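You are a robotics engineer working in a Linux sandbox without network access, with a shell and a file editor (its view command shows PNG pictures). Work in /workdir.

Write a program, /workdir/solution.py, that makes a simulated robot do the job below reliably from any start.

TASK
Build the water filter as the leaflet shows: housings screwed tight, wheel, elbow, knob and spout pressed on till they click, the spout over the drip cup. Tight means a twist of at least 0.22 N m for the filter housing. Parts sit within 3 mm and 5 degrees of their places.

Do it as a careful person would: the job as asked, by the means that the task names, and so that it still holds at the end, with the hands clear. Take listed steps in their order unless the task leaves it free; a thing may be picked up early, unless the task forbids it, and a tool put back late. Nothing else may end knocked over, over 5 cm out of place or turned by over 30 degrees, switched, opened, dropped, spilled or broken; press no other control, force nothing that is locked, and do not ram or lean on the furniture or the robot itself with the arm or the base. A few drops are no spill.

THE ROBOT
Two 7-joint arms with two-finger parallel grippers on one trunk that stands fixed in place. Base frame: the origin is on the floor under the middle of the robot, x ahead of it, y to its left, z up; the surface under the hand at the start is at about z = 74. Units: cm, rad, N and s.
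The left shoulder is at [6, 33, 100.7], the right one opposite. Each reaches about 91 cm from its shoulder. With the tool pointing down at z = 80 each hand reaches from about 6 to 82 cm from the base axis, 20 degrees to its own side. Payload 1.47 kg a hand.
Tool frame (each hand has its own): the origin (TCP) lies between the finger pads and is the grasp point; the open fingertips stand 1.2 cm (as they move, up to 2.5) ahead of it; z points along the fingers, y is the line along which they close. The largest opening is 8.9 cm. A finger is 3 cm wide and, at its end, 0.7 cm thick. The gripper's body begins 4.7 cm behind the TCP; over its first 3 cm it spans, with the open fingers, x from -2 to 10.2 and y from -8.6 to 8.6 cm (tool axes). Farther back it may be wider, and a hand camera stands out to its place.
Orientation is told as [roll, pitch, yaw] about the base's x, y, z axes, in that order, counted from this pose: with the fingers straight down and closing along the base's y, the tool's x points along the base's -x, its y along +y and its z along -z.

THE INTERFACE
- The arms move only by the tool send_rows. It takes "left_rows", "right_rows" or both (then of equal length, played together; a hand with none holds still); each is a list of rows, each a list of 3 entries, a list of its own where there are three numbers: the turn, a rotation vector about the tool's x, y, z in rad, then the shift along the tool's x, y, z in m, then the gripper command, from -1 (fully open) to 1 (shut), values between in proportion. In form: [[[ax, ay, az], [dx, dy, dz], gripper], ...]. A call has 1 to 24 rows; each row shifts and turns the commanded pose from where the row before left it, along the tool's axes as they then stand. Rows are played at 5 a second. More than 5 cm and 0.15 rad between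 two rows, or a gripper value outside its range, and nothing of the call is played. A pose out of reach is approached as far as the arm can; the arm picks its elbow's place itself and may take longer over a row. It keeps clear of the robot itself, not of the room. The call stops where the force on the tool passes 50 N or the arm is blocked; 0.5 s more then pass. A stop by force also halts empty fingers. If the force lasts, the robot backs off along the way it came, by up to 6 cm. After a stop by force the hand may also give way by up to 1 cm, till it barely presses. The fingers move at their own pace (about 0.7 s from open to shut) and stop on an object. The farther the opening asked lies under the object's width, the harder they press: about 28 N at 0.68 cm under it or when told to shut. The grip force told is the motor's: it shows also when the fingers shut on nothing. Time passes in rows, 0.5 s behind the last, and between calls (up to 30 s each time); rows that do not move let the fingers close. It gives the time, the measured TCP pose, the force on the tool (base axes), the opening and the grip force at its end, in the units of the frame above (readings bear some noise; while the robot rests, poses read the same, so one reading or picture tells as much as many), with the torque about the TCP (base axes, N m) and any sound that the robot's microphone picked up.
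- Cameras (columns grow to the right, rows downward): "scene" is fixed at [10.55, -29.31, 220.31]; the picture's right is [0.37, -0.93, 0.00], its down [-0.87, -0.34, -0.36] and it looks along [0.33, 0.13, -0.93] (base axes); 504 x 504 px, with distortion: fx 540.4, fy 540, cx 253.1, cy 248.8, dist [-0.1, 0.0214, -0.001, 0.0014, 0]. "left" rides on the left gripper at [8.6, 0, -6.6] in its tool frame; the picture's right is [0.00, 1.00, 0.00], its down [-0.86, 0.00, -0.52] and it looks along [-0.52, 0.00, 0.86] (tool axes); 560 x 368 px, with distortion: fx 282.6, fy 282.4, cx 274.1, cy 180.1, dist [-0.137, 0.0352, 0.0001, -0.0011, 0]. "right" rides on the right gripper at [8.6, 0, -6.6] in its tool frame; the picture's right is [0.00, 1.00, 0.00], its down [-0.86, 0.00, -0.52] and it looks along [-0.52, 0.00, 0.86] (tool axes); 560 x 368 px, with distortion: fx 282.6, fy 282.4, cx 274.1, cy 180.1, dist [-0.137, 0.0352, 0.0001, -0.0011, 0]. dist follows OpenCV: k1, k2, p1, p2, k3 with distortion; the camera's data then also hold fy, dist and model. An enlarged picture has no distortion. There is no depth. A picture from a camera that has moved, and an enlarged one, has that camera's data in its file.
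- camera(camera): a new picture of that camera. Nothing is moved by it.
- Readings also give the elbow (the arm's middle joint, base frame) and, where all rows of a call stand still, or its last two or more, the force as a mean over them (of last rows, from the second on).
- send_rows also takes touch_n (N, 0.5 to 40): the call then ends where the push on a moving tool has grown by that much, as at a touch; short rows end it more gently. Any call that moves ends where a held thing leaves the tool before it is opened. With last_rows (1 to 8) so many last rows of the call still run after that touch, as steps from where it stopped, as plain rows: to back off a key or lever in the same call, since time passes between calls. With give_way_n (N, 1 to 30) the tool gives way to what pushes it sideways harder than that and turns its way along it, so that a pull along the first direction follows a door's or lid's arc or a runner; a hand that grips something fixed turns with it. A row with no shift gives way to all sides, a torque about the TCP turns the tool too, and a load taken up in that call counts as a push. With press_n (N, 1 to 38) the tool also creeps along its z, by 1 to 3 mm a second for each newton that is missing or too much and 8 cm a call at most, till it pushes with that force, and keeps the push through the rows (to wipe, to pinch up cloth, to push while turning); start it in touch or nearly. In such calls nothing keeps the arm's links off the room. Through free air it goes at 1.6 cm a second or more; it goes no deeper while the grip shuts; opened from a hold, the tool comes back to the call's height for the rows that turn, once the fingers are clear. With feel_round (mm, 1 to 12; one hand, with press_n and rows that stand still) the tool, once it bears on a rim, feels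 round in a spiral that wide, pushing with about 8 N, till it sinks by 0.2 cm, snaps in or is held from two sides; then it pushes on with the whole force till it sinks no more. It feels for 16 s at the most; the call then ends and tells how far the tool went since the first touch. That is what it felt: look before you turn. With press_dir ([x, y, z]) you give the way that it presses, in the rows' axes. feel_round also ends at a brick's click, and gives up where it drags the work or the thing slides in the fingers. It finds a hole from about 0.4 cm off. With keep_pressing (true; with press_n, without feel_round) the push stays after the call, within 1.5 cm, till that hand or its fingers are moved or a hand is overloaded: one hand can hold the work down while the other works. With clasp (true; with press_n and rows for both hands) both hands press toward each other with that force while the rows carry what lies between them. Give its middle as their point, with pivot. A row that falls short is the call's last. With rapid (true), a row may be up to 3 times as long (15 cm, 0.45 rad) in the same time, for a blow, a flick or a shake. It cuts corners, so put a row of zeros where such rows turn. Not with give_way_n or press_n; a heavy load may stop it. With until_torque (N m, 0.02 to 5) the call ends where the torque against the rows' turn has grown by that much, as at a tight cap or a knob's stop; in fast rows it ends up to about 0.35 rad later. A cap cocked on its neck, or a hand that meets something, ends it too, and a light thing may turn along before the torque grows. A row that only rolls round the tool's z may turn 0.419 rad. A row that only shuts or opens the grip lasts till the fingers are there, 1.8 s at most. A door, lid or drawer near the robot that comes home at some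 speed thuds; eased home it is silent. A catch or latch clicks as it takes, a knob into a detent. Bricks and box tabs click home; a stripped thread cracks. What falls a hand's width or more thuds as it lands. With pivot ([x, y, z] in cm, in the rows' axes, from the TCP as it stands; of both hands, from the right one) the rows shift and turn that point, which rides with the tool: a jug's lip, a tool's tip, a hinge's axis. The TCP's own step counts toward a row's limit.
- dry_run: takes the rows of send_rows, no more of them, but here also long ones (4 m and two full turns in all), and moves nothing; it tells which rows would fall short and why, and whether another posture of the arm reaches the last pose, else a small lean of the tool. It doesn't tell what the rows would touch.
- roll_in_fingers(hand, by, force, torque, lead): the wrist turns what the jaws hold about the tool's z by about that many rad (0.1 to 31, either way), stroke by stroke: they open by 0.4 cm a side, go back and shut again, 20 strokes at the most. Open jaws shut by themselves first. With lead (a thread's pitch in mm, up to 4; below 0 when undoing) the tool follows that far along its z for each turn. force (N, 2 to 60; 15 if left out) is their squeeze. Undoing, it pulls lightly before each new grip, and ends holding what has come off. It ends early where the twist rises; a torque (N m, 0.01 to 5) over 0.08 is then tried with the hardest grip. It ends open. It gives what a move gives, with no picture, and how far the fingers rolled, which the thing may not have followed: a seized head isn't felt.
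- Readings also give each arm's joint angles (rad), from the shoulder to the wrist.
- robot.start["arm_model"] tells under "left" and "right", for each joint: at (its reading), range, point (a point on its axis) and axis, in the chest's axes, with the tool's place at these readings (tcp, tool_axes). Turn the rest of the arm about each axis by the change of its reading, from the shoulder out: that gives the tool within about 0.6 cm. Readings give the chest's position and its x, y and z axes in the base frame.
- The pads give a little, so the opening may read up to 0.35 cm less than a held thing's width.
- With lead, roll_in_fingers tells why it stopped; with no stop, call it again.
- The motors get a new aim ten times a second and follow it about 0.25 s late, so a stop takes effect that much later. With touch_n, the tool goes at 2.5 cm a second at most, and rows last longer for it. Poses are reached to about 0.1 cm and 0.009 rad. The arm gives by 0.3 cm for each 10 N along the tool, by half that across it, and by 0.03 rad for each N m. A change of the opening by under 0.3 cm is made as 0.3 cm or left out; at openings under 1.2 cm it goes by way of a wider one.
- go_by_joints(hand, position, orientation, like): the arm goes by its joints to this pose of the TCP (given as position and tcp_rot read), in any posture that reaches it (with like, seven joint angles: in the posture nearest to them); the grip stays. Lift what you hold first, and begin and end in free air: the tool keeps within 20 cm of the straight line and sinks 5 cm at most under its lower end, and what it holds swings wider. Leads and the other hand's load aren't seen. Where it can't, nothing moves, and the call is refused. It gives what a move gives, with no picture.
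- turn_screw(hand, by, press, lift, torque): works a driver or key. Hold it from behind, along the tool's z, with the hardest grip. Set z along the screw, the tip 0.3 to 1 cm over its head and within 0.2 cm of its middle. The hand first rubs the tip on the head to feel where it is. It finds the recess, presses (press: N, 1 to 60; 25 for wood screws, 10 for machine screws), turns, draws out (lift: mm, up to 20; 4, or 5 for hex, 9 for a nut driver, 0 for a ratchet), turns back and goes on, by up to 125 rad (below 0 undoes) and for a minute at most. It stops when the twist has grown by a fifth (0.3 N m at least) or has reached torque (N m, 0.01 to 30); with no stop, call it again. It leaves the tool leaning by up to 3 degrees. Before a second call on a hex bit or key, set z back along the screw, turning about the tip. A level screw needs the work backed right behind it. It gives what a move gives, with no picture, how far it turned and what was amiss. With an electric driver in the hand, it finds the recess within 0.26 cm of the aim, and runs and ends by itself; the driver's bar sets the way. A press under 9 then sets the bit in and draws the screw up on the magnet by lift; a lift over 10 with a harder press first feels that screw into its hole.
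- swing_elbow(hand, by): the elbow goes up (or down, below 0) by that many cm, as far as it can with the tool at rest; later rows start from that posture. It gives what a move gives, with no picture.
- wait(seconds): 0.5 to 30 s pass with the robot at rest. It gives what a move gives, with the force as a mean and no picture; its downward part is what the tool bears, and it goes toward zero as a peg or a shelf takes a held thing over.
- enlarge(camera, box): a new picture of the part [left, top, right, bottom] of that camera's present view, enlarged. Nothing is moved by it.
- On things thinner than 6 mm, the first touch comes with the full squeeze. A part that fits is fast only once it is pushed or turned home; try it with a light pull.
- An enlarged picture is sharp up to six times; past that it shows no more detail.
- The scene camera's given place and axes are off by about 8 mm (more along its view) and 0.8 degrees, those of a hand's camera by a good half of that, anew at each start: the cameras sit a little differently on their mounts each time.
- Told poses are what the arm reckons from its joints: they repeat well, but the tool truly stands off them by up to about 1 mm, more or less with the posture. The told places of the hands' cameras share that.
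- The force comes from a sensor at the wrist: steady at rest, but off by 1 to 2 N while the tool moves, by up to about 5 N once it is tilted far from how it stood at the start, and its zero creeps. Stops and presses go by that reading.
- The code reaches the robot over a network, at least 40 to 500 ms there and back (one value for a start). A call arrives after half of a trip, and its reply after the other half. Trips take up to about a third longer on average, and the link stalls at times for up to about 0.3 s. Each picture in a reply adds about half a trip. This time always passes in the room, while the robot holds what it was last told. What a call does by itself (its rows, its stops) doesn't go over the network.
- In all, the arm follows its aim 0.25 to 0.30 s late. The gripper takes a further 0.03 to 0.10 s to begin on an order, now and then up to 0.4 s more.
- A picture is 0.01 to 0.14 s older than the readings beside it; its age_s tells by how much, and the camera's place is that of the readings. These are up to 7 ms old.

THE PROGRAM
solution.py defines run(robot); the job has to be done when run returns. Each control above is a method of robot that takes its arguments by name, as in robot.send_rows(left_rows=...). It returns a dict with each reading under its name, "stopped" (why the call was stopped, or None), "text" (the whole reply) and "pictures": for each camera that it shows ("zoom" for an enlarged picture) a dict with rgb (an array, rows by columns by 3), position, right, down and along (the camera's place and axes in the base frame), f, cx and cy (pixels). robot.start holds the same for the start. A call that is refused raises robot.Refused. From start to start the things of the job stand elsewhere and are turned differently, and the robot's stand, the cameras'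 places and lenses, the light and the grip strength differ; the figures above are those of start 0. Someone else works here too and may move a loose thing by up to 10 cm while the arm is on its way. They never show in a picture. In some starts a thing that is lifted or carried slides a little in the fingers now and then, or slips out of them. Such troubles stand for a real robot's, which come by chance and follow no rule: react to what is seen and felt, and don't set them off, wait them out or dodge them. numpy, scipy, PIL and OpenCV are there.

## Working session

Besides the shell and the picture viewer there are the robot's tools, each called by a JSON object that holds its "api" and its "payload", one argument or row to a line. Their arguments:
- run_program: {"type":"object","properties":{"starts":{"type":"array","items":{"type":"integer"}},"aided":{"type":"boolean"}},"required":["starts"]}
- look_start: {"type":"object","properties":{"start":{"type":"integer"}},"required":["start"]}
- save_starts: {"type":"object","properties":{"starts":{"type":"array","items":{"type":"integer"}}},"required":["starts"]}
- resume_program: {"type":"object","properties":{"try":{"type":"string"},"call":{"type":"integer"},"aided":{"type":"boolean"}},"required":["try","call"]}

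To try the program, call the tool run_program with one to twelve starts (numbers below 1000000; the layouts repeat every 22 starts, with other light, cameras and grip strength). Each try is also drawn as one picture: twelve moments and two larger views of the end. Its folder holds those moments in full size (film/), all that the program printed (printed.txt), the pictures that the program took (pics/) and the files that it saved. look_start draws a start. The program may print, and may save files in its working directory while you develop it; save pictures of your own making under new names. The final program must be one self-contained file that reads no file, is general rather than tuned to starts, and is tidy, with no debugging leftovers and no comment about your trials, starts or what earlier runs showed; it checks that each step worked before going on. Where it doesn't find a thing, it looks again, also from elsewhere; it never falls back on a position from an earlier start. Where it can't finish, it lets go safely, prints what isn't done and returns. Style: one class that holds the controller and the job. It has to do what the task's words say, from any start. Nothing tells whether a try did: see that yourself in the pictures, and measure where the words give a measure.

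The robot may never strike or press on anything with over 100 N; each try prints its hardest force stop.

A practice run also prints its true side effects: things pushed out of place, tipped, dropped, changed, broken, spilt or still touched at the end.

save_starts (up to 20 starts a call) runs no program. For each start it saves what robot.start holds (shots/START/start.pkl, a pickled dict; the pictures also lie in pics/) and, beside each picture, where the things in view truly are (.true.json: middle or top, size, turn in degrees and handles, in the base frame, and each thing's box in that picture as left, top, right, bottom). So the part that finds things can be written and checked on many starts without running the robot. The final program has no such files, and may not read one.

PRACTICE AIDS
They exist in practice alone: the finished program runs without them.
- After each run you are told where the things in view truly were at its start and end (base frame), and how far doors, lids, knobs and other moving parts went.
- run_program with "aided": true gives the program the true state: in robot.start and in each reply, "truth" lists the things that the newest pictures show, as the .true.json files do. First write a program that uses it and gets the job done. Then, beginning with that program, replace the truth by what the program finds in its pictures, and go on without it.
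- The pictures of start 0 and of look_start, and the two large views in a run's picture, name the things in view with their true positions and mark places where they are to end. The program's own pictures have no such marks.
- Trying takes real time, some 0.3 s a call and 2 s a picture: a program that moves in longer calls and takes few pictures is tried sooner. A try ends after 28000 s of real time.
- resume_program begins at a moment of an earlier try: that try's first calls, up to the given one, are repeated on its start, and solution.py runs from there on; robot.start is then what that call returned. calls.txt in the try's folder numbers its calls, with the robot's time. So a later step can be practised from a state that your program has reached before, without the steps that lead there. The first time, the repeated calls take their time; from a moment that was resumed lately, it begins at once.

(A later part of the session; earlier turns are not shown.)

```bash
cd /workdir; sed -n 330,580p src/c_vision.py
```

```text
        framed, seen = framed | shown, seen | shown & (sample(clear, pixels) > 0)
    return cv2.morphologyEx(np.uint8(wood), cv2.MORPH_OPEN, square(0.8)) > 0, framed & ~seen


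def room_of(wood):
    """Heights over the table of the walls and of the leaflets that lean in front of the back wall."""
    broad = cv2.morphologyEx(np.uint8(wood), cv2.MORPH_OPEN, square(3)) > 0
    x, y = np.moveaxis(MAP, -1, 0)
    right = np.percentile(np.where(broad, y, 0).min(1)[broad.any(1)], 25)
    back = np.percentile(np.where(broad, x, 0).max(0)[broad.any(0)], 85)
    walls = (y < right) | (x > back)
    covered = cv2.morphologyEx(np.uint8(~wood & ~walls & (x > back - 24)), cv2.MORPH_OPEN, square(13)) > 0
    depth = np.cumsum(covered, 0) * MAP_CELL
    return np.where(walls, 130, np.where(depth > 0, (1 + 2.5 * depth).clip(None, 30), 0)).astype(np.float32)


def searched(views, kind, frame, shifts, turns):
    """The pose, among these small changes of it, at which the thing's edges are best borne out; and how well."""
    pivot = carry(frame, kind.middle)
    scores, count = np.zeros((len(turns), len(shifts))) - 0.3 * np.linalg.norm(shifts, axis=1), 20
    for view in views:
        points, pixels, normals = visible_edges(view, kind.shape, frame, kind.shape.half.max() ** 0.5 / 4)
        if len(points) > 8:
            moves = pixels_of(view, points.mean(0) + shifts) - pixels_of(view, points.mean(0))
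            count += len(points)
            for index, twist in enumerate(turns):
                turned = pixels_of(view, carry(nudged(np.eye(4), np.r_[0, 0, 0, twist], pivot), points))
                scores[index] += edge_agreement(view, turned[:, None] + moves, normals).sum(0)
    index, shift = np.unravel_index(scores.argmax(), scores.shape)
    return nudged(frame, np.r_[shifts[shift], turns[index]], pivot), scores.max() / count


def grid_of(reach, step, first=X, second=Y):
    steps = np.arange(-round(reach / step), round(reach / step) + 1) * step
    return np.array([a * first + b * second for a in steps for b in steps if np.hypot(a, b) < reach + step / 2])


def settled(views, kind, frames, reach):
    """The pose, near one of these, at which a thing rests in the views; and how well they bear it out."""
    views, shifts = best_views(views, frames[0], kind), grid_of(reach, 0.25)
    step = min(0.8 / np.ptp(kind.shape.skin[:200], axis=0).max(), 0.14)
    rough = [searched(views, kind, frame, shifts, np.outer([0] if is_round(kind, frame) else range(-2, 3), Z * step))
             for frame in frames]
    fits = []
    for frame, _ in sorted(rough, key=lambda pair: -pair[1])[:2]:
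        freedoms = freedoms_of([0.3 * X, 0.3 * Y], [] if is_round(kind, frame) else [Z * step])
        frame = fit_edges(views, kind.shape, frame, freedoms, 0.25, kind.shape.half.max() ** 0.5 / 6)[0]
        fits.append((frame, agreement(views, kind, frame)))
    return max(fits, key=lambda pair: pair[1] + 0.03 * (is_upright(pair[0]) and pair[0][2, 3] > TABLE + 0.5))


def footprints(things, margin):
    """The map cells that the things stand over, or within the margin of."""
    covered = np.zeros(MAP_SIZE, np.uint8)
    for thing in things:
        covered[map_cells(carry(thing.frame, thing.kind.shape.skin))] = 1
    return cv2.dilate(covered, square(2 * margin)) > 0


SURE, FAIR, LIKELY = 0.5, 0.36, 0.28


def find(views, maps_at, kind, count, allowed, tumbled=False):
    """The likely places of things of a kind, the surest first; the search ends once count are sure."""
    tried, taken = [], ~allowed
    for cell, frames in proposals(maps_at, kind, kind.rests + kind.raised + kind.tumbles * tumbled, allowed):
        if taken[cell]:
            continue
        tried.append(thing_at(kind, *settled(views, kind, frames, 1.25)))
        if tried[-1].score > SURE:
            taken = taken | footprints(tried[-1:], 1.2)
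        if sum(thing.score > SURE for thing in tried) == count or len(tried) == 25:
            break
    return sorted((thing for thing in tried if thing.score > LIKELY), key=lambda thing: -thing.score)


def overlaps(thing, things):
    """Whether a thing would stand in the same place as one of the others."""
    points = carry(thing.frame, thing.kind.shape.skin[:200])
    return any(np.mean(distance_to(other.kind.shape, carry(inverse(other.frame), points)) < 0.3) > 0.25 for other in things)


def middle_of(thing):
    return carry(thing.frame, thing.kind.middle)


def spread(frames, points):
    return points @ frames[:, :3, :3].swapaxes(1, 2) + frames[:, None, :3, 3]


# ---------------------------------------------------------------- finding what has fallen

def outlines_of(kind, random):
    """For many lines of sight, some edge points with their tangents and some face points that show along it."""
    sights, rows = unit(random.normal(size=(400, 3))), []
    rims = creases(kind.shape, 0.15)
    for eye in kind.middle + 30 * sights:
        points, tangents = (np.vstack(pair) for pair in zip(rims, limbs(kind.shape, eye, 0.15)))
        edges = np.flatnonzero(~hidden(kind.shape, points, eye))
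        edges = edges[np.linspace(0, len(edges) - 1, 36).astype(int)]
        faces = np.resize(np.flatnonzero(~hidden(kind.shape, kind.shape.skin[:150], eye)), 12)
        rows.append((np.vstack([points[edges], kind.shape.skin[faces]]), tangents[edges], kind.shape.tints[faces]))
    return sights, *(np.array(column) for column in zip(*rows))


def novelty_of(view):
    """For each pixel: the edge there unless it is a known thing's, how far the view is free, and if the edge counts."""
    known, depth = np.zeros_like(view.clear), np.where(view.clear, 200, 0).astype(np.float32)
    blockers, camera = view.blockers, camera_in(view)
    for shape, frame in blockers:
        points = carry(frame, shape.skin)
        pixels = pixels_of(view, points).round().astype(int)
        shown = ((pixels >= 0) & (pixels < known.shape[::-1])).all(1)
        np.minimum.at(depth, tuple(pixels[shown].T[::-1]), np.float32((points[shown] - camera[:3, 3]) @ camera[:3, 2]))
        if shown.any():
            known[tuple(visible_edges(view, shape, frame, 0.1)[1].astype(int).T[::-1])] = 1
    fresh = 1 - cv2.dilate(known, np.ones((4, 4)))
    edges = view.edges[..., :2] / (view.edges[..., 2:] + 3) * fresh[..., None]
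    return edges, cv2.morphologyEx(depth, cv2.MORPH_OPEN, np.ones((4, 4))), fresh


def evidence(view, field, outlines, frames):
    """How much a view speaks for a thing at each of many poses, by its colours and the unexplained edges."""
    sights, points, tangents, tints = outlines
    frames = inverse(camera_in(view)) @ frames
    nearest = (-frames[:, None, :3, 3] @ frames[:, :3, :3] @ sights.T)[:, 0].argmax(1)
    points, tangents = spread(frames, points[nearest]), tangents[nearest] @ frames[:, :3, :3].swapaxes(1, 2)
    pixels, count = pixels_of(view, points, np.eye(4)), tangents.shape[1]
    straight, slanted, depth, fresh = np.moveaxis(sample(field, pixels), -1, 0)
    shown = points[..., 2] < depth + 0.5
    along = tangents[..., :2] - tangents[..., 2:] * points[:, :count, :2] / points[:, :count, 2:]
    x, y = along[..., 0], along[..., 1]
    edges = (straight[:, :count] * (y * y - x * x) - slanted[:, :count] * 2 * x * y) / (x * x + y * y + 1e-6)
    colours = np.take_along_axis(colours_at(view, pixels[:, count:]), tints[nearest][..., None], -1)[..., 0]
    return (((edges - 0.1 * fresh[:, :count]) * shown[:, :count]).mean(1)
            + 0.4 * (((colours / 110).clip(0, 1) - 0.6) * shown[:, count:]).mean(1))


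def jostled(frames, middle, shift, angle, random):
    """The poses after random shifts, and turns about their middles, of about that size."""
    turned = frames.copy()
    turned[:, :3, :3] = Rotation.from_rotvec(random.normal(size=(len(frames), 3)) * angle).as_matrix() @ frames[:, :3, :3]
    turned[:, :3, 3] += (frames - turned)[:, :3, :3] @ middle + random.normal(size=(len(frames), 3)) * shift
    return turned


def is_sunk(kind, frame, blockers):
    """Whether a thing at this pose would reach into the table or into one of the placed shapes."""
    points = carry(frame, kind.shape.skin[:300])
    depths = [-distance_to(shape, carry(inverse(at), points)) for shape, at in blockers if shape is not STAND.shape]
    return np.mean(np.max([TABLE - points[:, 2], *depths], 0) > 0.35) > 0.035


def dots_on(view, grid):
    """How many dark dots the view shows on the face of a drip grid at this pose."""
    face = np.insert(np.moveaxis(np.mgrid[-1.7:1.7:0.08, -1.7:1.7:0.08], 0, -1), 2, 2.5, -1)
    grey = sample(view.rgb, pixels_of(view, carry(grid, face))).mean(-1)
    return cv2.connectedComponents(np.uint8(grey < 0.75 * np.median(grey)))[0] - 1


def lead_of(views, kind, first, second):
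    """How much more the views speak for the first pose than for the second, by the edges in which they differ."""
    lead = 1.5 * (first - second)[2, 2]
    for view in views:
        edges = [visible_edges(view, kind.shape, frame, 0.2)[1:] for frame in (first, second)]
        least = 0.4 * view.focal[0] / np.linalg.norm((view.told - first)[:3, 3])
        apart = np.linalg.norm(edges[0][0][:, None] - edges[1][0], axis=-1) > least
        for sign, frame, (pixels, normals), own in zip((1, -1), (first, second), edges, (apart.all(1), apart.all(0))):
            if kind is GRID and angle_between((view.told - frame)[:3, 3], frame[:3, 2]) < 1:
                lead += sign * 2 * (dots_on(view, frame) - 8)
            if own.any():
                lead += sign * (edge_match(view, pixels[own], normals[own]) - LIKELY).sum()
    return lead - 1000 * (int(is_sunk(kind, first, views[0].blockers)) - is_sunk(kind, second, views[0].blockers))


def laid_flat(kind, frame):
    """The pose at rest on the table or a holder that this one is near to; or None."""
    for rest, twin in product(kind.rests + kind.tumbles + kind.raised, frame @ kind.twins):
        if twin[2, :3] @ rest[2, :3] > 0.985:
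            level = nudged(twin, np.r_[0, 0, 0, np.cross(twin[:3, :3] @ rest[2, :3], Z)], carry(frame, kind.middle))
            if abs(level[2, 3] - TABLE - rest[2, 3]) < 0.4:
                return shifted(level, Z * (TABLE + rest[2, 3] - level[2, 3]))
    return None


def best_fit(views, kind, frames):
    """The pose that the views bear out best, fitted freely from each of these; and how well."""
    def merit(frame):
        return agreement(views, kind, frame) + 0.05 * (laid_flat(kind, frame) is not None) - is_sunk(kind, frame, views[0].blockers)

    freedoms = freedoms_of(0.3 * np.eye(3), 0.1 * np.eye(3))
    twins = max((fit_edges(views, kind.shape, frame, freedoms, 0.3, 0.15)[0] for frame in frames), key=merit) @ kind.twins
    frame = twins[twins[:, 2, 2].round(3).argmax()]
    return frame, agreement(views, kind, frame)


def fallen_poses(kind, heights, point, reach, leaning, random):
    """Random poses round a point in which a thing would rest on these heights, lying flat or leaning."""
    count, rests = 100000, np.array(kind.rests + kind.tumbles + [np.eye(4)] * 2 * leaning)
    frames = turns_of(72)[random.integers(72, size=count)] @ rests[random.integers(len(rests), size=count)]
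    frames = jostled(frames, kind.middle, 0, leaning * random.choice([0.15, 0.35, 0.7], (count, 1)), random)
    away = unit(random.normal(size=(count, 3)) * (1, 1, 0)) * reach * random.random((count, 1)) ** 0.7
    frames[:, :3, 3] = point + away - frames[:, :3, :3] @ kind.middle
    points = spread(frames, kind.shape.skin[:50])
    frames[:, 2, 3] += np.sort(heights[cells_of(points)] - points[..., 2], 1)[np.arange(count), -random.choice([1, 1, 3, 6], count)]
    return frames


def best_coloured(views, kind, frames, random):
    """The fifth of these poses at which the views have the thing's colours most."""
    points, likeness = spread(frames, kind.shape.skin[:5]).reshape(-1, 500, 3), 0
    for view in views:
        colours = colours_at(view, pixels_of(view, points)).reshape(len(frames), 5, -1)
        likeness += colours[:, range(5), kind.shape.tints[:5]].clip(0, 90).sum(1)
    return frames[np.argsort(-(likeness * random.uniform(0.6, 1, len(frames))))[:len(frames) // 5]]


NARROWING = ((1000, 0.4, 3.0), (500, 0.3, 2.5), (250, 0.25, 2.0), (120, 0.2, 1.5), (80, 0.15, 1.0), (50, 0.1, 0.7), (40, 0.07, 0.7))


def find_fallen(views, kind, heights, point, reach, hints=()):
    """The likeliest pose near a point of a thing that may lie anyhow, on anything."""
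    random, starts = np.random.default_rng(0), list(hints)
    outlines, novelties = outlines_of(kind, random), [novelty_of(view) for view in views]
    size = np.linalg.norm(kind.shape.skin[:200] - kind.middle, axis=1).mean()

    def scores_of(frames, blur):
        fields = [np.dstack([cv2.GaussianBlur(edges, (0, 0), blur) * (1 + blur / 5), depth, fresh]) for edges, depth, fresh in novelties]
        scores = np.concatenate([sum(evidence(view, field, outlines, some) for view, field in zip(views, fields))
                                 for some in np.array_split(frames, len(frames) // 2000 + 1)])
        return scores + (spread(frames, kind.shape.skin[:60])[..., 2].min(1) - TABLE + 0.2).clip(None, 0)

    for leaning in (0, 1):
        frames = best_coloured(views, kind, fallen_poses(kind, heights, point, reach, leaning, random), random)
        scores = scores_of(frames, 3.0)
        for keep, step, blur in NARROWING:
            frames = frames[np.argsort(-scores)[:keep]]
            shift, angle = step * np.array([1, 1, leaning]), step / size * np.array([leaning, leaning, 1])
            tries = np.array([frames, *(jostled(frames, kind.middle, shift, angle, random) for _ in range(4000 // keep + 6))])
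            scores = scores_of(tries.reshape(-1, 4, 4), blur).reshape(-1, keep)
            frames, scores = tries[scores.argmax(0), range(keep)], scores.max(0)
        for frame in frames[np.argsort(-scores)]:
            if len(starts) < len(hints) + 3 + 4 * leaning and all(np.abs(frame - other)[:, 2:].max() > 0.4 for other in starts):
                starts.append(frame)
    best = best_fit(views, kind, starts)
    flipped = best_fit(views, kind, [best[0] @ pose(Z * (2 * kind.middle[2] + rise), turn(Y * np.pi)) for rise in (-0.7, 0, 0.7)])
    frame, score = flipped if flipped[1] > best[1] - 0.1 and lead_of(views, kind, flipped[0], best[0]) > 0 else best
    flat = laid_flat(kind, frame)
    return thing_at(kind, frame, score, flat=False) if flat is None else thing_at(kind, flat, score)
```

```bash
cd /workdir; cat src/d_planning.py
```

```text
# ---------------------------------------------------------------- arms

LEVERS = np.array([60, 60, 45, 45, 25, 25, 12])
BALL_POINTS = unit(np.array([X, -X, Y, -Y, -Z, X - Z, -X - Z, Y - Z, -Y - Z]))


def arm_of(start, hand):
    """An arm's joints as twists in the base frame, and balls that cover its links."""
    model = start["arm_model"][hand]
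    chest = pose(start["chest position"], np.transpose(start["chest axes"]))
    points, axes = carry(chest, model["point"]), unit(np.array(model["axis"]) @ chest[:3, :3].T)
    twists = np.zeros((7, 4, 4))
    twists[:, :3, :3], twists[:, :3, 3] = np.cross(np.eye(3), axes[:, None]), np.cross(points, axes)
    tool = chest @ pose(model["tcp"], Rotation.from_matrix(np.transpose(model["tool_axes"])).as_matrix())
    side = 1 if hand == "left" else -1
    shoulder, elbow, wrist, flange = points[[1, 3, 5, 6]]
    fore, out = axes[4] * np.sign(axes[4] @ (wrist - elbow)), side * axes
    runs = [(2, (shoulder + points[2]) / 2, points[2], 6.0, 3), (3, elbow, elbow + 7.5 * out[3], 5.2, 2),
            (3, elbow + 7 * out[3], wrist - 20 * fore, 5.2, 3), (3, wrist - 16 * fore, wrist - 13 * fore, 5.0, 2),
            (4, wrist - 13 * fore + 2 * out[5], wrist + 6 * out[5], 4.5, 4), (5, wrist, wrist + 3 * out[5], 4.8, 2),
            (5, flange - 11 * tool[:3, 2], flange, 4.6, 3)]
    link, middle, radius = (np.array(column) for column in zip(*(
        (link, middle, radius) for link, a, b, radius, count in runs for middle in np.linspace(a, b, count))))
    return SimpleNamespace(side=side, shoulder=shoulder, rest=np.array(model["at"]), twists=twists, tool=tool,
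                           limits=np.transpose(model["range"]) + [[0.1], [-0.1]], points=points, axes=axes,
                           link=link, middle=middle, radius=radius)


def link_motions(arm, joints):
    """How each link has moved from the arm's rest, for a list of postures."""
    change = (np.atleast_2d(joints) - arm.rest)[..., None, None]
    motions = np.eye(4) + np.sin(change) * arm.twists + (1 - np.cos(change)) * (arm.twists @ arm.twists)
    for index in range(1, 7):
        motions[:, index] = motions[:, index - 1] @ motions[:, index]
    return motions


def tools_at(arm, joints):
    return link_motions(arm, joints)[:, 6] @ arm.tool


def arm_points(arm, joints):
    motions = link_motions(arm, joints)[:, arm.link]
    middles = (motions[..., :3, :3] @ arm.middle[..., None])[..., 0] + motions[..., :3, 3]
    return (middles[:, :, None] + arm.radius[:, None, None] * BALL_POINTS).reshape(len(middles), -1, 3)


def solve_joints(arm, tools, joints, swivel=None, rounds=12):
    """Postures near the given ones that reach the tool poses, and whether they do.

    With swivel, the third joint is drawn to that angle and the last one may wrap round.
    """
    joints = np.array(np.broadcast_to(joints, (len(tools), 7)))
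    low, high = arm.limits.copy()
    if swivel is not None:
        low[6], high[6] = -np.inf, np.inf
    for count in range(rounds):
        motions = link_motions(arm, joints)
        reached = motions[:, 6] @ arm.tool
        axes = (motions[..., :3, :3] @ arm.axes[..., None])[..., 0]
        points = (motions[..., :3, :3] @ arm.points[..., None])[..., 0] + motions[..., :3, 3]
        jacobian = np.concatenate([np.cross(axes, reached[:, None, :3, 3] - points) / 30, axes], -1)
        twist = Rotation.from_matrix(tools[:, :3, :3] @ reached[:, :3, :3].swapaxes(1, 2)).as_rotvec()
        error = np.c_[(tools[:, :3, 3] - reached[:, :3, 3]) / 30, twist]
        step = np.zeros_like(joints)
        if swivel is not None and count < rounds - 5:
            step[:, 2] = swivel - joints[:, 2]
        wanted = error[..., None] - jacobian.swapaxes(1, 2) @ step[..., None]
        step += (jacobian @ np.linalg.solve(jacobian.swapaxes(1, 2) @ jacobian + 1e-3 * np.eye(6), wanted))[..., 0]
        joints = (joints + step / np.abs(step / 0.5).max(1, keepdims=True).clip(1)).clip(low, high)
    joints[:, 6] = (joints[:, 6] + np.pi) % (2 * np.pi) - np.pi
    return joints, (np.linalg.norm(error, axis=1) < 0.003) & (np.abs(joints[:, 6]) <= arm.limits[1, 6] + 1e-6)


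def first_guess(arm, tools):
    """Rough postures with the elbow up, from which the tool poses can be solved."""
    away = tools[:, :3, 3] - 22 * tools[:, :3, 2] - arm.shoulder
    stretch = np.linalg.norm(away, axis=1) / 70
    joints = np.zeros((len(tools), 7))
    joints[:, 0] = -arm.side * np.arctan2(away[:, 1], away[:, 0])
    joints[:, 1], joints[:, 3], joints[:, 5] = 1.6 * stretch - 0.8, 3.2 - 2.2 * stretch, 1.2
    relative = tools_at(arm, joints)[:, :3, :3].swapaxes(1, 2) @ tools[:, :3, :3]
    sense = np.sign(arm.axes[6] @ arm.tool[:3, 2])
    joints[:, 6] = sense * np.arctan2(relative[:, 1, 0] - relative[:, 0, 1], relative[:, 0, 0] + relative[:, 1, 1])
    return joints


# ---------------------------------------------------------------- room to move

MARGINS = np.array([0.15, 0.5, 1.0, 2.0])
BLOCKED = 1000.0


def relief_of(ground, things):
    """The height of all that stands on each cell of the table, widened by each of the margins."""
    heights = ground.copy()
    for thing in things:
        points = carry(thing.frame, thing.kind.shape.skin)
        np.maximum.at(heights, cells_of(points), points[:, 2].astype(np.float32))
    sizes = 2 * np.round(MARGINS / FLOOR_CELL - 0.15).astype(int) + 1
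    return np.dstack([cv2.dilate(heights, cv2.getStructuringElement(cv2.MORPH_ELLIPSE, (n, n))) for n in sizes])


def crowding(relief, points, costs=(BLOCKED, 3.0, 1.0, 0.3), above=0.05):
    """For each set of points, the cost of the margins that it does not keep."""
    return (relief[cells_of(points)] + above > points[..., 2:]).any(-2) @ np.array(costs)


def postures_for(arm, relief, tools, nearby=()):
    """The best posture for each tool pose, and its cost.

    nearby holds lists of poses which the arm must also reach from there, by rows.
    """
    swivels = np.array([0.0, -0.6, 0.6])
    count = len(tools)
    tools, swivel = np.tile(tools, (len(swivels), 1, 1)), np.repeat(swivels, count)
    joints, reached = solve_joints(arm, tools, first_guess(arm, tools), swivel, 18)
    costs = np.where(reached, 0.4 * np.abs(swivel), BLOCKED)
    for others in (None, *nearby):
        live = np.flatnonzero(costs < BLOCKED)
        if not len(live):
            break
        there = joints[live]
        if others is not None:
            there, reached = solve_joints(arm, others[live % count], there, rounds=6)
            costs[live] += BLOCKED * (~reached | (np.abs(there - joints[live]).max(1) > 0.9))
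        strain = 4 * (np.abs(there[:, 3] - 1.7) - 0.95).clip(0) + 2 * (np.abs(there[:, 6]) - 2.6).clip(0)
        costs[live] += (crowding(relief, arm_points(arm, there), (BLOCKED, BLOCKED, 6, 2), 1.0) + strain) / (1 + len(nearby))
    best = costs.reshape(-1, count).argmin(0) * count + np.arange(count)
    return joints[best], np.where(costs[best] < BLOCKED / 4, costs[best], BLOCKED)


def reach_along(arm, relief, joints, tools, gap):
    """Through how many of a close row of tool poses the arm can go from a posture, and leave upward."""
    for count, tool in enumerate(tools):
        joints, reached = solve_joints(arm, np.array([tool, raised(tool, HOVER)]), joints, rounds=6)
        if (not reached.all() or crowding(relief, arm_points(arm, joints), (1, 1, 0, 0), 1.0).any()
                or crowding(relief, carry(tool, hand_points(gap)), (1, 1, 0, 0))):
            return count
    return len(tools)


def parked(joints):
    """A folded posture in front of the arm's own shoulder."""
    return np.array([-0.1, -0.8, 0.0, 2.55, 0.0, 1.4, np.clip(joints[6], -2.6, 2.6)])


def ways_out(arm, joints):
    """Postures through which a move can leave or reach this one: higher, and nearer the shoulder."""
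    tool, home = tools_at(arm, [joints, parked(joints)])
    inward = (home - tool)[:3, 3] * [1, 1, 0]
    tools = np.array([shifted(tool, Z * up + inward * share)
                      for up, share in ((6, 0), (14, 0), (6, 0.15), (14, 0.15), (22, 0.15), (14, 0.4), (24, 0.4))])
    postures, reached = solve_joints(arm, tools, joints, rounds=8)
    return [joints, *postures[reached], parked(joints)]


def effort(first, second):
    return np.linalg.norm((second - first) * LEVERS, axis=-1)


def best_route(arm, relief, start, goal, carried):
    """The clearest and shortest list of postures from start to goal, after its cost."""
    @cache
    def cost_of(first, second):
        first, second = np.array(first), np.array(second)
        length = effort(first, second)
        steps = np.linspace(first, second, int(length / 2.5) + 2)[1:]
        hand = crowding(relief, spread(tools_at(arm, steps), carried), (BLOCKED, 60, 25, 10), 1.5)
        links = crowding(relief, arm_points(arm, steps), (BLOCKED, 200, 25, 5), 2.0)
        return (length > 0) * (length + 8 + hand.sum() + links.sum())

    routes = [(start, a, b, goal) for a in ways_out(arm, start) for b in ways_out(arm, goal)]
    best = np.inf, None
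    for length, index in sorted((effort(np.array(r[:-1]), np.array(r[1:])).sum(), i) for i, r in enumerate(routes)):
        if length > best[0]:
            break
        route = routes[index]
        cost = sum(cost_of(tuple(a), tuple(b)) for a, b in zip(route, route[1:]))
        if cost < best[0]:
            best = cost, route
    return best


# ---------------------------------------------------------------- choosing grasps

HOVER = 7.0


def way_up(tools):
    """The steepest way by which open jaws can leave what stands between them."""
    return unit(Z - tools[..., :3, 1] * tools[..., 2:3, 1])


def raised(tools, rise):
    tools = tools.copy()
    tools[..., :3, 3] += rise * way_up(tools)
    return tools


def within_reach(arm, tools):
    """A quick test that rules out most tool poses that the arm cannot take."""
    wrists = tools[..., :3, 3] - 22 * tools[..., :3, 2]
    return ((np.abs(tools[..., 2, 1]) < 0.6) & (tools[..., 2, 2] < 0.1) & (arm.side * tools[..., 1, 3] > -CROSSING)
            & (np.linalg.norm(wrists - arm.shoulder, axis=-1) < 73))


def reach_for(arm, relief, frames, grasps, plays, rise):
    """For each grasp, the best of the frames to use it at: its cost, its index and the posture above it.

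    The jaws are to have room when open by each of the plays; by a third one only if that can be.
    """
    tools = np.array([frames @ grasp.tool for grasp in grasps])
    costs = BLOCKED * ~within_reach(arm, tools) + 1.5 * (1 + tools[..., 2, 2]) + 3 * np.abs(tools[..., 2, 1])
    for grasp, row, there in zip(grasps, costs, tools):
        for play, worst in zip(plays, (BLOCKED, BLOCKED, 3.0)):
            live, fingers_at = row < BLOCKED, hand_points(min(grasp.width + play, WIDEST))[:-len(BODY_POINTS)]
            row[live] += crowding(relief, spread(there[live], fingers_at), (worst, 0.8, 0.3, 0.1))
        for share in (0, 0.4, 1):
            live = (row < BLOCKED) & ((share == 0) | (np.abs(there[:, 2, 1]) > 0.1))
            row[live] += crowding(relief, spread(raised(there[live], share * rise), BODY_POINTS), (0, BLOCKED, 3, 0.7), 0.5)
    live, joints = costs < BLOCKED, np.zeros((*costs.shape, 7))
    if live.any():
        joints[live], strain = postures_for(arm, relief, raised(tools[live], rise), [tools[live]])
        costs[live] += strain
    best = costs.argmin(1)
    return costs.min(1), best, joints[np.arange(len(grasps)), best]


def cheapest(moves):
    return min(filter(None, moves), key=lambda move: move.cost, default=None)


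def best_move(arms, thing, here, goals=None, there=None, rise=HOVER, choice=None):
    """The best way for one hand to take a thing and, with goals, bring it to one of them; or None.

    here and there are the reliefs that hold at both ends; choice lists other grasps than those of its kind.
    """
    frames, moves = thing.frame @ thing.kind.twins, []
    for hand, arm in arms.items():
        grasps = [grasp for grasp in choice or thing.kind.grasps if all(
            within_reach(arm, ends @ grasp.tool).any() for ends in (frames, goals) if ends is not None)]
        for batch in (grasps[first:first + 8] for first in range(0, len(grasps), 8)):
            if moves and min(move.cost for move in moves) < batch[0].cost + 2:
                break
            costs, starts, postures = reach_for(arm, here, frames, batch, (0, 1.0, 2.4), HOVER)
            live, ends = np.flatnonzero(costs < BLOCKED), np.zeros(len(batch), int)
            if len(live) and goals is not None:
                leaving, ends[live], _ = reach_for(arm, there, goals, [batch[index] for index in live], (0, 0.7), rise)
                costs[live] += leaving
            moves += [SimpleNamespace(cost=cost + grasp.cost, thing=thing, hand=hand, grasp=grasp, frame=frames[start],
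                                      joints=joints, goal=None if goals is None else goals[end])
                      for cost, grasp, start, joints, end in zip(costs, batch, starts, postures, ends) if cost < BLOCKED]
    return cheapest(moves)


def next_kit(views, room):
    """The kit to the left, if its green pegs show; its tall chrome posts hardly do."""
    green = cv2.blur(colour_maps(views, [], room)(6)[list(COLOURS).index("green")], (2, 2))
    pegs = MAP[(green > 70) & (MAP[..., 1] > 30) & (MAP[..., 0] < 66)]
    if not len(pegs):
        return []
    guess = pose((np.median(pegs[:, 0]), pegs[:, 1].min() + 1, TABLE))
    return [thing_at(NEXT_KIT, *settled(views, NEXT_KIT, [guess], 3.0))]


def ground_of(views, things, room):
    """The heights of the table and of all on it that is not of the kit."""
    wood, hidden_cells = bare_table(views, things)
    explained = wood | hidden_cells | footprints(things, 1.0) | (cv2.dilate(room, square(2)) > 0)
    unknown = cv2.morphologyEx(np.uint8(~explained), cv2.MORPH_OPEN, square(2.5))
    corner = [thing.frame[:2, 3] + (-8, 6) for thing in things if thing.kind is NEXT_KIT] + [(46, 44)]
    heights = np.float32(np.max([room, 11 * unknown * (MAP[..., 0] > 34), 16.5 * (MAP > corner[0]).all(-1)], 0))
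    heights[footprints(things, 0.8)] = 0
    rings = [thing.frame[:2, 3] for thing in things if thing.kind is RING and thing.frame[2, 3] > TABLE + 1]
    if len(rings) > 1:
        first, last = max(product(rings, rings), key=lambda pair: np.linalg.norm(pair[0] - pair[1]))
        along, across = np.moveaxis((MAP - (first + last) / 2) @ turn(Z * heading(last - first))[:2, :2], -1, 0)
        heights[(np.abs(along) < np.linalg.norm(last - first) / 2 + 4) & (np.abs(across) < 1.9)] = 1.2
    return TABLE + on_floor(heights)


def on_floor(heights):
    """A map of heights, spread over the finer cells of the floor."""
    return heights[map_cells(FLOOR_LOW + FLOOR_CELL * (np.moveaxis(np.indices(FLOOR_SIZE), 0, -1) + 0.5))]


def free_places(relief, kind, rest, count):
    """For a few spots on the table, the handiest first: the poses there in which a thing leaves room for the fingers."""
    free = relief[..., 0] < TABLE + 0.1
    free[:cells_of(np.array([TABLE_FRONT, 0]))[0]] = False
    room = FLOOR_CELL * cv2.distanceTransform(np.uint8(free), cv2.DIST_L2, 3)
    frames = turns_of(24) @ shifted(rest, -carry(rest, kind.middle) * (1, 1, 0))
    spots = np.array([(x, y, TABLE) for x in np.arange(34.0, 84) for y in np.arange(-44.0, 44)])
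    spare = np.array([room[cells_of(spots[:, None] + points)].min(1) for points in spread(frames, kind.shape.skin[:60])]).T
    costs = np.linalg.norm((spots[:, :2] - (44, 0)) * (1, 0.7), axis=1) / 6 + 1.5 * (5 - spare.max(1)).clip(0)
    costs[spare.max(1) < 1.8] = np.inf
    places = []
    while len(places) < count and costs.min() < np.inf:
        best = costs.argmin()
        roomy = pose(spots[best]) @ frames[spare[best] > min(spare[best].max() - 0.7, 4)]
        rolls = turns_of(2 if kind.symmetry > 2 and not is_round(kind, rest) else 1)
        places.append(np.vstack([roomy @ roll for roll in rolls]))
        costs[np.linalg.norm(spots - spots[best], axis=1) < 6] = np.inf
    return places


def goals_at(base, seat):
    """The poses in which the fingers may leave a part at its seat."""
    return shifted(base.frame @ seat.frames, Z * seat.drop)
```

```bash
cd /workdir; cat src/e_robot.py src/f_finding.py
```

```text
# ---------------------------------------------------------------- the robot and its job

class Failure(Exception):
    """A step did not work; suspect is a thing that may not be as it was thought to be."""

    def __init__(self, text, suspect=None):
        super().__init__(text)
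        self.suspect = suspect


class Refusal(Failure):
    """The robot would not do a call."""


class FilterBuilder:
    def __init__(self, robot):
        self.robot, self.state = robot, robot.start
        self.arms = {hand: arm_of(robot.start, hand) for hand in HANDS}
        self.openings = dict.fromkeys(HANDS, WIDEST)
        self.lenses = {hand: lens_of(robot.start["pictures"][hand], self.tool(hand)) for hand in HANDS}
        self.things, self.filled, self.fast, self.perches = [], [], [], []
        self.base = self.room = self.load = None
        self.hand = HANDS[0]
        self.ground = np.full(FLOOR_SIZE, 200, np.float32)
        (x0, x1), (y0, y1) = cells_of(np.array([[-30, -48], [78, 50]]))
        self.ground[x0:x1, y0:y1] = TABLE + 16

    # ------------------------------------------------------------ moving

    def call(self, control, **arguments):
        """Uses a control; tells why it stopped, if it did."""
        try:
            self.state = {**self.state, **getattr(self.robot, control)(**arguments)}
        except self.robot.Refused as refusal:
            raise Refusal(f"{control} was refused ({refusal})") from refusal
        if self.heard("pop") and self.load is None and self.fast and self.fast[-1].clicks:
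            loosened = self.fast.pop()
            self.set_filled([seat for seat in self.filled if seat is not loosened])
        if self.heard("snap|click") and self.load is not None and self.open_seats()[0].clicks:
            self.fast.append(self.open_seats()[0])
        return self.state["stopped"]

    def heard(self, sound):
        return re.search(rf"heard:.*\b({sound})", self.state["text"]) is not None

    def tool(self, hand):
        axes = Rotation.from_euler("xyz", self.state[f"{hand}_tcp_rot"]).as_matrix() @ FINGERS_DOWN
        return pose(self.state[f"{hand}_position"], axes)

    def joints(self, hand):
        return np.array(self.state[f"{hand}_joint angles"])

    def gap(self, hand):
        return self.state[f"{hand}_finger_gap"]

    def others(self, *left_out):
        return [thing for thing in self.things if not among(thing, left_out)]

    def relief(self, *left_out):
        return relief_of(self.ground, self.others(self.load, *left_out))

    def send(self, hand, steps, **options):
        """Plays turns and shifts in the tool's axes; tells why they stopped, if they did."""
        grip = float(np.clip(1 - 2 * self.openings[hand] / WIDEST, -1, 1))
        rows = [[[float(a) for a in twist], [float(d) / 100 for d in shift], grip] for twist, shift in steps]
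        for first in range(0, len(rows), 24):
            if self.call("send_rows", **{f"{hand}_rows": rows[first:first + 24]}, **options):
                break
        return self.state["stopped"]

    def pass_through(self, hand, tools, **options):
        """Moves the tool through a close row of poses, the first of which it has."""
        steps = [inverse(first) @ second for first, second in zip(tools, tools[1:])]
        return self.send(hand, [(turn_vector(step[:3, :3]), step[:3, 3]) for step in steps], **options)

    def glide(self, hand, goal, step=2.5, **options):
        """Moves the tool on a straight line."""
        tool = self.tool(hand)
        twist, shift = turn_vector(goal[:3, :3] @ tool[:3, :3].T), (goal - tool)[:3, 3]
        shares = np.linspace(0, 1, int(max(np.linalg.norm(shift) / step, np.linalg.norm(twist) / 0.12)) + 2)
        return self.pass_through(hand, [nudged(tool, share * np.r_[shift, twist], tool[:3, 3]) for share in shares], **options)

    def set_opening(self, hand, opening):
        self.openings[hand] = np.clip(opening, 0, WIDEST)
        self.send(hand, [STILL])

    def travel(self, hand, joints, tool=None):
        """Takes the arm to a posture, clear of all that is known to be in the way."""
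        for other in HANDS:
            if other != hand and np.abs(parked(self.joints(other)) - self.joints(other))[:6].max() > 0.1:
                self.follow(other, parked(self.joints(other)), None)
        self.follow(hand, joints, tool)

    def follow(self, hand, goal, tool):
        arm, carried = self.arms[hand], hand_points(self.gap(hand))[::2]
        self.hand = hand
        if self.load is not None and self.load.hand == hand:
            carried = np.vstack([carried, carry(self.load.in_hand, self.load.kind.shape.skin[:300])])
        cost, route = best_route(arm, self.relief(), self.joints(hand), goal, carried)
        self.note("route" if cost < 400 else "ROUTE", hand, round(cost))
        stops = [stop for a, b in zip(route, route[1:]) if effort(a, b) > 0
                 for stop in np.linspace(a, b, int(np.abs(b - a)[:6].max() / 1.3) + 2)[1:]]
        for stop in stops:
            self.go_to(hand, stop, tool if tool is not None and stop is stops[-1] else tools_at(arm, stop)[0])

    def go_to(self, hand, joints, tool):
        """Takes the arm straight to a posture: by its joints, or by rows where that is refused."""
        angles = Rotation.from_matrix(tool[:3, :3] @ FINGERS_DOWN).as_euler("xyz")
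        try:
            self.call("go_by_joints", hand=hand, position=tool[:3, 3].tolist(), orientation=angles.tolist(), like=joints.tolist())
        except Refusal:
            start = self.joints(hand)
            self.note("by rows", start, joints, tool[:3, 3], angles)
            postures = np.linspace(start, joints, int(max(np.abs(joints - start).sum() / 0.12, effort(start, joints) / 1.5)) + 2)
            self.pass_through(hand, [self.tool(hand), *tools_at(self.arms[hand], postures[1:])])
            self.note("by rows", self.joints(hand))
        if self.state["stopped"] or np.linalg.norm((self.tool(hand) - tool)[:3, 3]) > 2:
            raise Failure(f"the {hand} arm was stopped on its way")

    # ------------------------------------------------------------ looking

    def picture(self, hand):
        """A new view from a hand's camera."""
        self.call("camera", camera=hand)
        if self.load is not None:
            self.load.frame = self.tool(self.load.hand) @ self.load.in_hand
        return view_of(self.state["pictures"][hand], self.lenses[hand], self.tool(hand), self.gap(hand))

    def look_at(self, point, distance, hands=HANDS, earlier=()):
        """A view of the point: from overhead where that can be, and unlike the earlier ones."""
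        ways = [Z] + [turn(Z * around) @ turn(Y * lean) @ Z for lean in (0.35, 0.7) for around in EIGHTHS]
        cameras = np.array([pose(point + distance * way, axes_along(-way, turn(Z * roll) @ Y) @ turn(-0.1 * X))
                            for way in ways for roll in EIGHTHS])
        relief, options = self.relief(), []
        sight = point + (cameras[:, None, :3, 3] - point) * np.linspace(0.2, 1, 25)[:, None]
        costs = 4 * (1 + cameras[:, 2, 2]) + crowding(self.relief()[..., :1] * (len(self.things) > 0), sight, [6.0])
        for view in earlier:
            costs += 4 * (1 - np.linalg.norm(cameras[:, :3, 3] - view.told[:3, 3], axis=1) / (0.6 * distance)).clip(0)
            costs += 1.5 * (cameras[:, :3, 0] @ view.told[:3, 0]).clip(0)
        for hand in hands:
            arm, tools = self.arms[hand], cameras @ inverse(self.lenses[hand].told)
            total = costs + 2 * (1 + tools[:, 2, 2]) + BLOCKED * ((arm.side * tools[:, 1, 3] < -CROSSING) | (tools[:, 0, 3] < 25))
            total += crowding(relief, spread(tools, hand_points(self.gap(hand))[::3]), (0, 0, BLOCKED, 5), 3.0)
            live = np.flatnonzero(total < BLOCKED)
            if len(live):
                joints, strain = postures_for(arm, relief, tools[live])
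                total = total[live] + strain + effort(self.joints(hand), joints) / 80
                options.append((total.min(), hand, joints[total.argmin()], tools[live[total.argmin()]]))
        cost, hand, joints, tool = min(options, key=lambda option: option[0], default=(BLOCKED,) * 4)
        if cost >= BLOCKED and distance < 50:
            return self.look_at(point, distance + 6, hands, earlier)
        if cost >= BLOCKED:
            raise Failure(f"no view of {np.round(point[:2])}")
        self.travel(hand, joints, tool)
        return self.picture(hand)

    def among_others(self, views, thing=None):
        """The views, told what may hide this thing in them."""
        for view in views:
            view.blockers = [(other.kind.shape, other.frame) for other in self.others(thing)]
        return views

    def views_of(self, point, distance, count=2, hands=HANDS):
        views = []
        for _ in range(count):
            views.append(self.look_at(point, distance, hands, views))
        return views

    def look_round(self, earlier=()):
        """Views that cover the table, unlike the earlier ones."""
        views = []
        for hand, spots in (("right", ((46, -30), (82, -32), (80, -30), (56, -4))),
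                            ("left", ((56, 4), (80, 30), (82, 32), (46, 28)))):
            for spot in spots:
                near = [view for view in views[-1:] if spot[0] > 70] + list(earlier[len(views):len(views) + 1])
                views.append(self.look_at(np.array([*spot, TABLE]), 42, [hand], near))
        for _ in range(3):
            unseen = (np.abs(MAP - [64, -6]) < [34, 52]).all(-1)
            for view in views:
                pixels, steepness = from_above(view, 0)
                unseen &= (sample(view.clear, pixels) == 0) | (steepness < 0.55)
            unseen = cv2.GaussianBlur(np.float32(unseen), (0, 0), 4 / MAP_CELL)
            if unseen.max() > 0.2:
                spot = MAP[np.unravel_index(unseen.argmax(), MAP_SIZE)].clip((40, -44), (88, 40))
                views.append(self.look_at(np.array([*spot, TABLE]), 40, earlier=views))
        return views

    def loose(self, kind=None):
        """The known parts that are not built in; all, or those of a kind."""
        return [thing for thing in self.things if thing.kind is (kind or thing.kind) and thing.kind.grasps]

    def open_seats(self):
        return [seat for seat in SEATS if not among(seat, self.filled)]

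    def set_filled(self, seats):
        self.filled, self.base.kind = seats, built(seats)

    def lacking(self, kind):
        return sum(seat.kind is kind for seat in self.open_seats()) - len(self.loose(kind))

    def in_doubt(self):
        return any(self.lacking(seat.kind) for seat in SEATS) or any(thing.score < SURE for thing in self.loose())

    def accept(self, found):
        """Adds the best of these finds, as far as parts are lacking."""
        for thing in sorted(found, key=lambda thing: -thing.score):
            if self.lacking(thing.kind) and not overlaps(thing, self.loose()):
                self.things.append(thing)

    def search(self, views, within=True, tumbled=False):
        """Adds those of the lacking parts that the views show for sure, and returns the likely finds."""
        likely = []
        for group in SEARCH_ORDER:
            wanted = [kind for kind in group if self.lacking(kind)]
            maps_at = colour_maps(views, self.things, self.room) if wanted else None
            for kind in wanted:
                taken = footprints([thing for thing in self.things if thing.kind is not STAND], 0.4)
                allowed = (self.room == 0) & (tumbled | (MAP[..., 0] > 28)) & within & (~taken | (kind is SPOUT))
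                found = find(self.among_others(views), maps_at, kind, self.lacking(kind), allowed, tumbled)
                self.note("found", kind.name, *['(%.1f %.1f %.1f) up %.1f s %.2f' % (*t.frame[:3, 3], t.frame[2, 2], t.score) for t in found[:4]])
                likely += found[:self.lacking(kind) + 2]
                self.accept(thing for thing in found if thing.score > SURE)
        return likely

    def confirm(self):
        """Has a closer look at the parts that were not seen for sure."""
        doubtful = [thing for thing in self.loose() if thing.score < SURE]
        looks = [(self.views_of(middle_of(thing), 26), footprints([thing], 4)) for thing in doubtful]
        self.things = self.others(*doubtful)
        self.accept([thing for views, within in looks for thing in self.search(views, within)])

    def find_base(self, views):
        """Finds the base in the views; where they do not show it, more are added from elsewhere."""
        kind = built(self.filled)
        self.things = self.others(self.base)
        for _ in range(3):
            found = find(self.among_others(views), colour_maps(views, [], self.room), kind, 1, self.room == 0)
            if found:
                self.base = found[0]
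                self.things.append(self.base)
                return
            views += self.look_round(views)
        raise Failure("the base is not to be seen")

    def calibrate(self, views, distance):
        """Adds two views of the base for each hand, and fits the base and the cameras' places on the hands to all."""
        middle = carry(self.base.frame, STAGES[1] + 4 * Z)
        for hand in sorted(HANDS, key=lambda hand: hand != self.hand):
            views += self.views_of(middle, distance, 2, [hand])
        for reach in (0.8, 0.3, 0.15):
            self.base.frame = fit_edges(self.among_others(views, self.base), BASE.shape, self.base.frame,
                                        freedoms_of([X, Y], [Z * 0.03]), reach, 0.4, list(self.lenses.values()))[0]
        self.note("lenses", *[lens.error * [1, 1, 1, 20, 20, 20] for lens in self.lenses.values()])

    def survey(self):
        """Finds the room, the kit and the true places of the cameras on the hands."""
        views = self.look_round()
        self.room = room_of(bare_table(views)[0])
        self.find_base(views)
        self.ground = TABLE + on_floor(np.maximum(self.room, 14))
        self.calibrate(views, 27)
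        self.things += next_kit(self.among_others(views), self.room)
        self.accept(self.search(views))
        self.ground = ground_of(views, self.things, self.room)
        self.calibrate(views, 17)
        self.confirm()
        if self.in_doubt():
            views += self.look_round(views)
            self.review(views)
        for spout in self.loose(SPOUT):
            guess = shifted(spout.frame, Z * (TABLE - spout.frame[2, 3]))
            self.things.append(thing_at(STAND, settled(self.among_others(views), STAND, [guess], 0.5)[0]))
        self.ground = ground_of(views, self.things, self.room)

    def refit(self, thing, views, reach=0.4, loosely=False):
        """Fits a thing's place to new views, loosely its height and tilt too; tells if they allow that it is there."""
        shape, size = thing.kind.shape, thing.kind.shape.half.max()
        views = [view for view in self.among_others(views, thing) if len(visible_edges(view, shape, thing.frame, 0.3)[0]) > 8 + 2 * size]
        if not views:
            return True
        turns = [] if is_round(thing.kind, thing.frame) else [Z * reach / size / 3]
        freedoms = freedoms_of([reach * X, reach * Y], turns)
        if loosely:
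            freedoms = freedoms_of([0.1 * X, 0.1 * Y, reach * Z], [0.03 * X, 0.03 * Y, *turns])
        frame = fit_edges(views, shape, thing.frame, freedoms, reach, min(size ** 0.5 / 10, 0.25))[0]
        score = agreement(views, thing.kind, frame)
        self.note("refit", thing.kind.name, (frame - thing.frame)[:3, 3], round(score, 2))
        is_there = score > max(LIKELY, thing.score / 2)
        thing.frame, thing.score = (frame, max(score, thing.score)) if is_there else (thing.frame, 0.0)
        return is_there

    def expect(self, thing, view, **options):
        if not self.refit(thing, [view], **options):
            raise Failure(f"the {thing.kind.name} is not where it should be", thing)

    def check_placed(self, thing, frame):
        """Looks how a part sits that the hand has just left at this pose on the base."""
        view, on_base = self.picture(self.hand), inverse(self.base.frame) @ frame
        thing.frame, thing.flat, thing.score = frame, False, SURE
        self.expect(self.base, view, reach=0.2)
        thing.frame = self.base.frame @ on_base
        if thing.kind is RING:
            views = self.among_others([view, self.look_at(frame[:3, 3], 22, [self.hand], [view])], thing)
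            hanging = thing.frame @ turns_of(6) @ pose(0.6 * Z, turn(0.25 * X))
            thing.frame, thing.score = best_fit(views, RING, [thing.frame, *hanging])
            if thing.score < FAIR:
                raise Failure("the sealing ring is not where it should be", thing)
        else:
            self.expect(thing, view, loosely=True)
        self.note("PLACED", thing.kind.name, (inverse(self.base.frame) @ thing.frame)[:3, 3], "tilt", np.degrees(angle_between(thing.frame[:3, 2], Z)).round(1),
                  "yaw", np.degrees(heading((inverse(self.base.frame) @ thing.frame)[:, 0])).round(1), round(thing.score, 2))

    def shows_in_seat(self, seat, views):
        """How well the views bear out a part in this seat; None where they cannot tell."""
        frame = self.base.frame @ seat.frame
        for view in views:
            view.blockers = [(BASE.shape, self.base.frame), *((thing.kind.shape, thing.frame) for thing in self.loose()),
                             *((other.kind.shape, self.base.frame @ other.frame) for other in self.filled if other is not seat)]
        showing = [view for view in views if unblocked(view, carry(frame, seat.kind.shape.skin[:60])).mean() > 0.4]
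        if showing:
            frame = fit_edges(showing, seat.kind.shape, frame, freedoms_of(0.1 * np.eye(3)), 0.2)[0]
            return agreement(showing, seat.kind, frame)
        return None

    def check_seats(self, views):
        """Counts a seat as open again where its part has gone."""
        kept = []
        for seat in self.filled[::-1]:
            is_covered = any(np.linalg.norm((other.frame - seat.frame)[:2, 3]) < 1 for other in kept)
            score = None if is_covered else self.shows_in_seat(seat, views)
            self.note("SEATS", seat.kind.name, score)
            if score is None or score > 0.22:
                kept.insert(0, seat)
        self.set_filled(kept)

    def fallen(self, views, kind, point, reach, hints=()):
        """The likeliest pose near the point of a lacking part, in whatever way it lies."""
        heights = relief_of(np.full_like(self.ground, TABLE), self.things)[..., 0]
        thing = find_fallen(self.among_others(views), kind, heights, point, reach, hints)
        self.note("FALLEN", kind.name, middle_of(thing), "tilt", np.degrees(angle_between(thing.frame[:3, 2], Z)).round(), round(thing.score, 2), "flat", thing.flat, "reach", reach)
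        return thing

    def examine(self, finds):
        """Has a close look at finds, the likeliest first, and adds those that it bears out, as they prove to lie."""
        examined = []
        for thing in sorted(finds, key=lambda thing: -thing.score):
            same_kind = [other for other in examined if other.kind is thing.kind]
            if thing.score > LIKELY and self.lacking(thing.kind) and not overlaps(thing, self.loose() + same_kind):
                self.things.append(thing)
                views = self.views_of(middle_of(thing), 19 + np.ptp(thing.kind.shape.skin, axis=0).max() / 2)
                self.things = self.others(thing)
                examined.append(self.fallen(views, thing.kind, middle_of(thing), 3, [thing.frame]))
                self.accept(other for other in examined[-1:] if other.score > SURE + 0.05)
        self.accept(thing for thing in examined if thing.score > FAIR)

    def review(self, views, point=None):
        """Checks what is known against the views, and searches anew for all parts in doubt, also round the point."""
        for thing in [self.base, *self.loose()]:
            points = carry(thing.frame, thing.kind.shape.skin[:30])
            showing = [view for view in self.among_others(views, thing) if unblocked(view, points).mean() > 0.6]
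            if showing:
                self.refit(thing, best_views(showing, thing.frame, thing.kind), loosely=not thing.flat)
            if self.base.score == 0:
                self.find_base(views)
        self.check_seats(views)
        finds = [thing for thing in self.loose() if thing.score < SURE]
        self.things = self.others(*finds)
        for seat in filter(lambda seat: self.lacking(seat.kind), self.open_seats()):
            finds.append(thing_at(seat.kind, self.base.frame @ seat.frame, self.shows_in_seat(seat, views) or 0, flat=False))
            if point is not None and seat is last_seat(seat.kind):
                finds.append(self.fallen(views, seat.kind, point, 14))
        known = self.others()
        finds += self.search(views, tumbled=True)
        self.things = known
        self.examine(finds)

    def look_again(self, point, suspect):
        """Brings what is known up to date: round the point, then on the whole table and along the base."""
        views = self.views_of(point * (1, 1, 0) + Z * (TABLE + 3), 31, 3)
        if suspect is not self.base:
            self.things = self.others(suspect)
        self.review(views, point)
        if self.in_doubt():
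            self.review(self.look_round(views))
        for along in (-10, 10):
            if self.in_doubt():
                point = carry(self.base.frame, (along, 0, 3))
                self.review(self.views_of(point, 31, 4), point)

    def note(self, *words):
        pass
```

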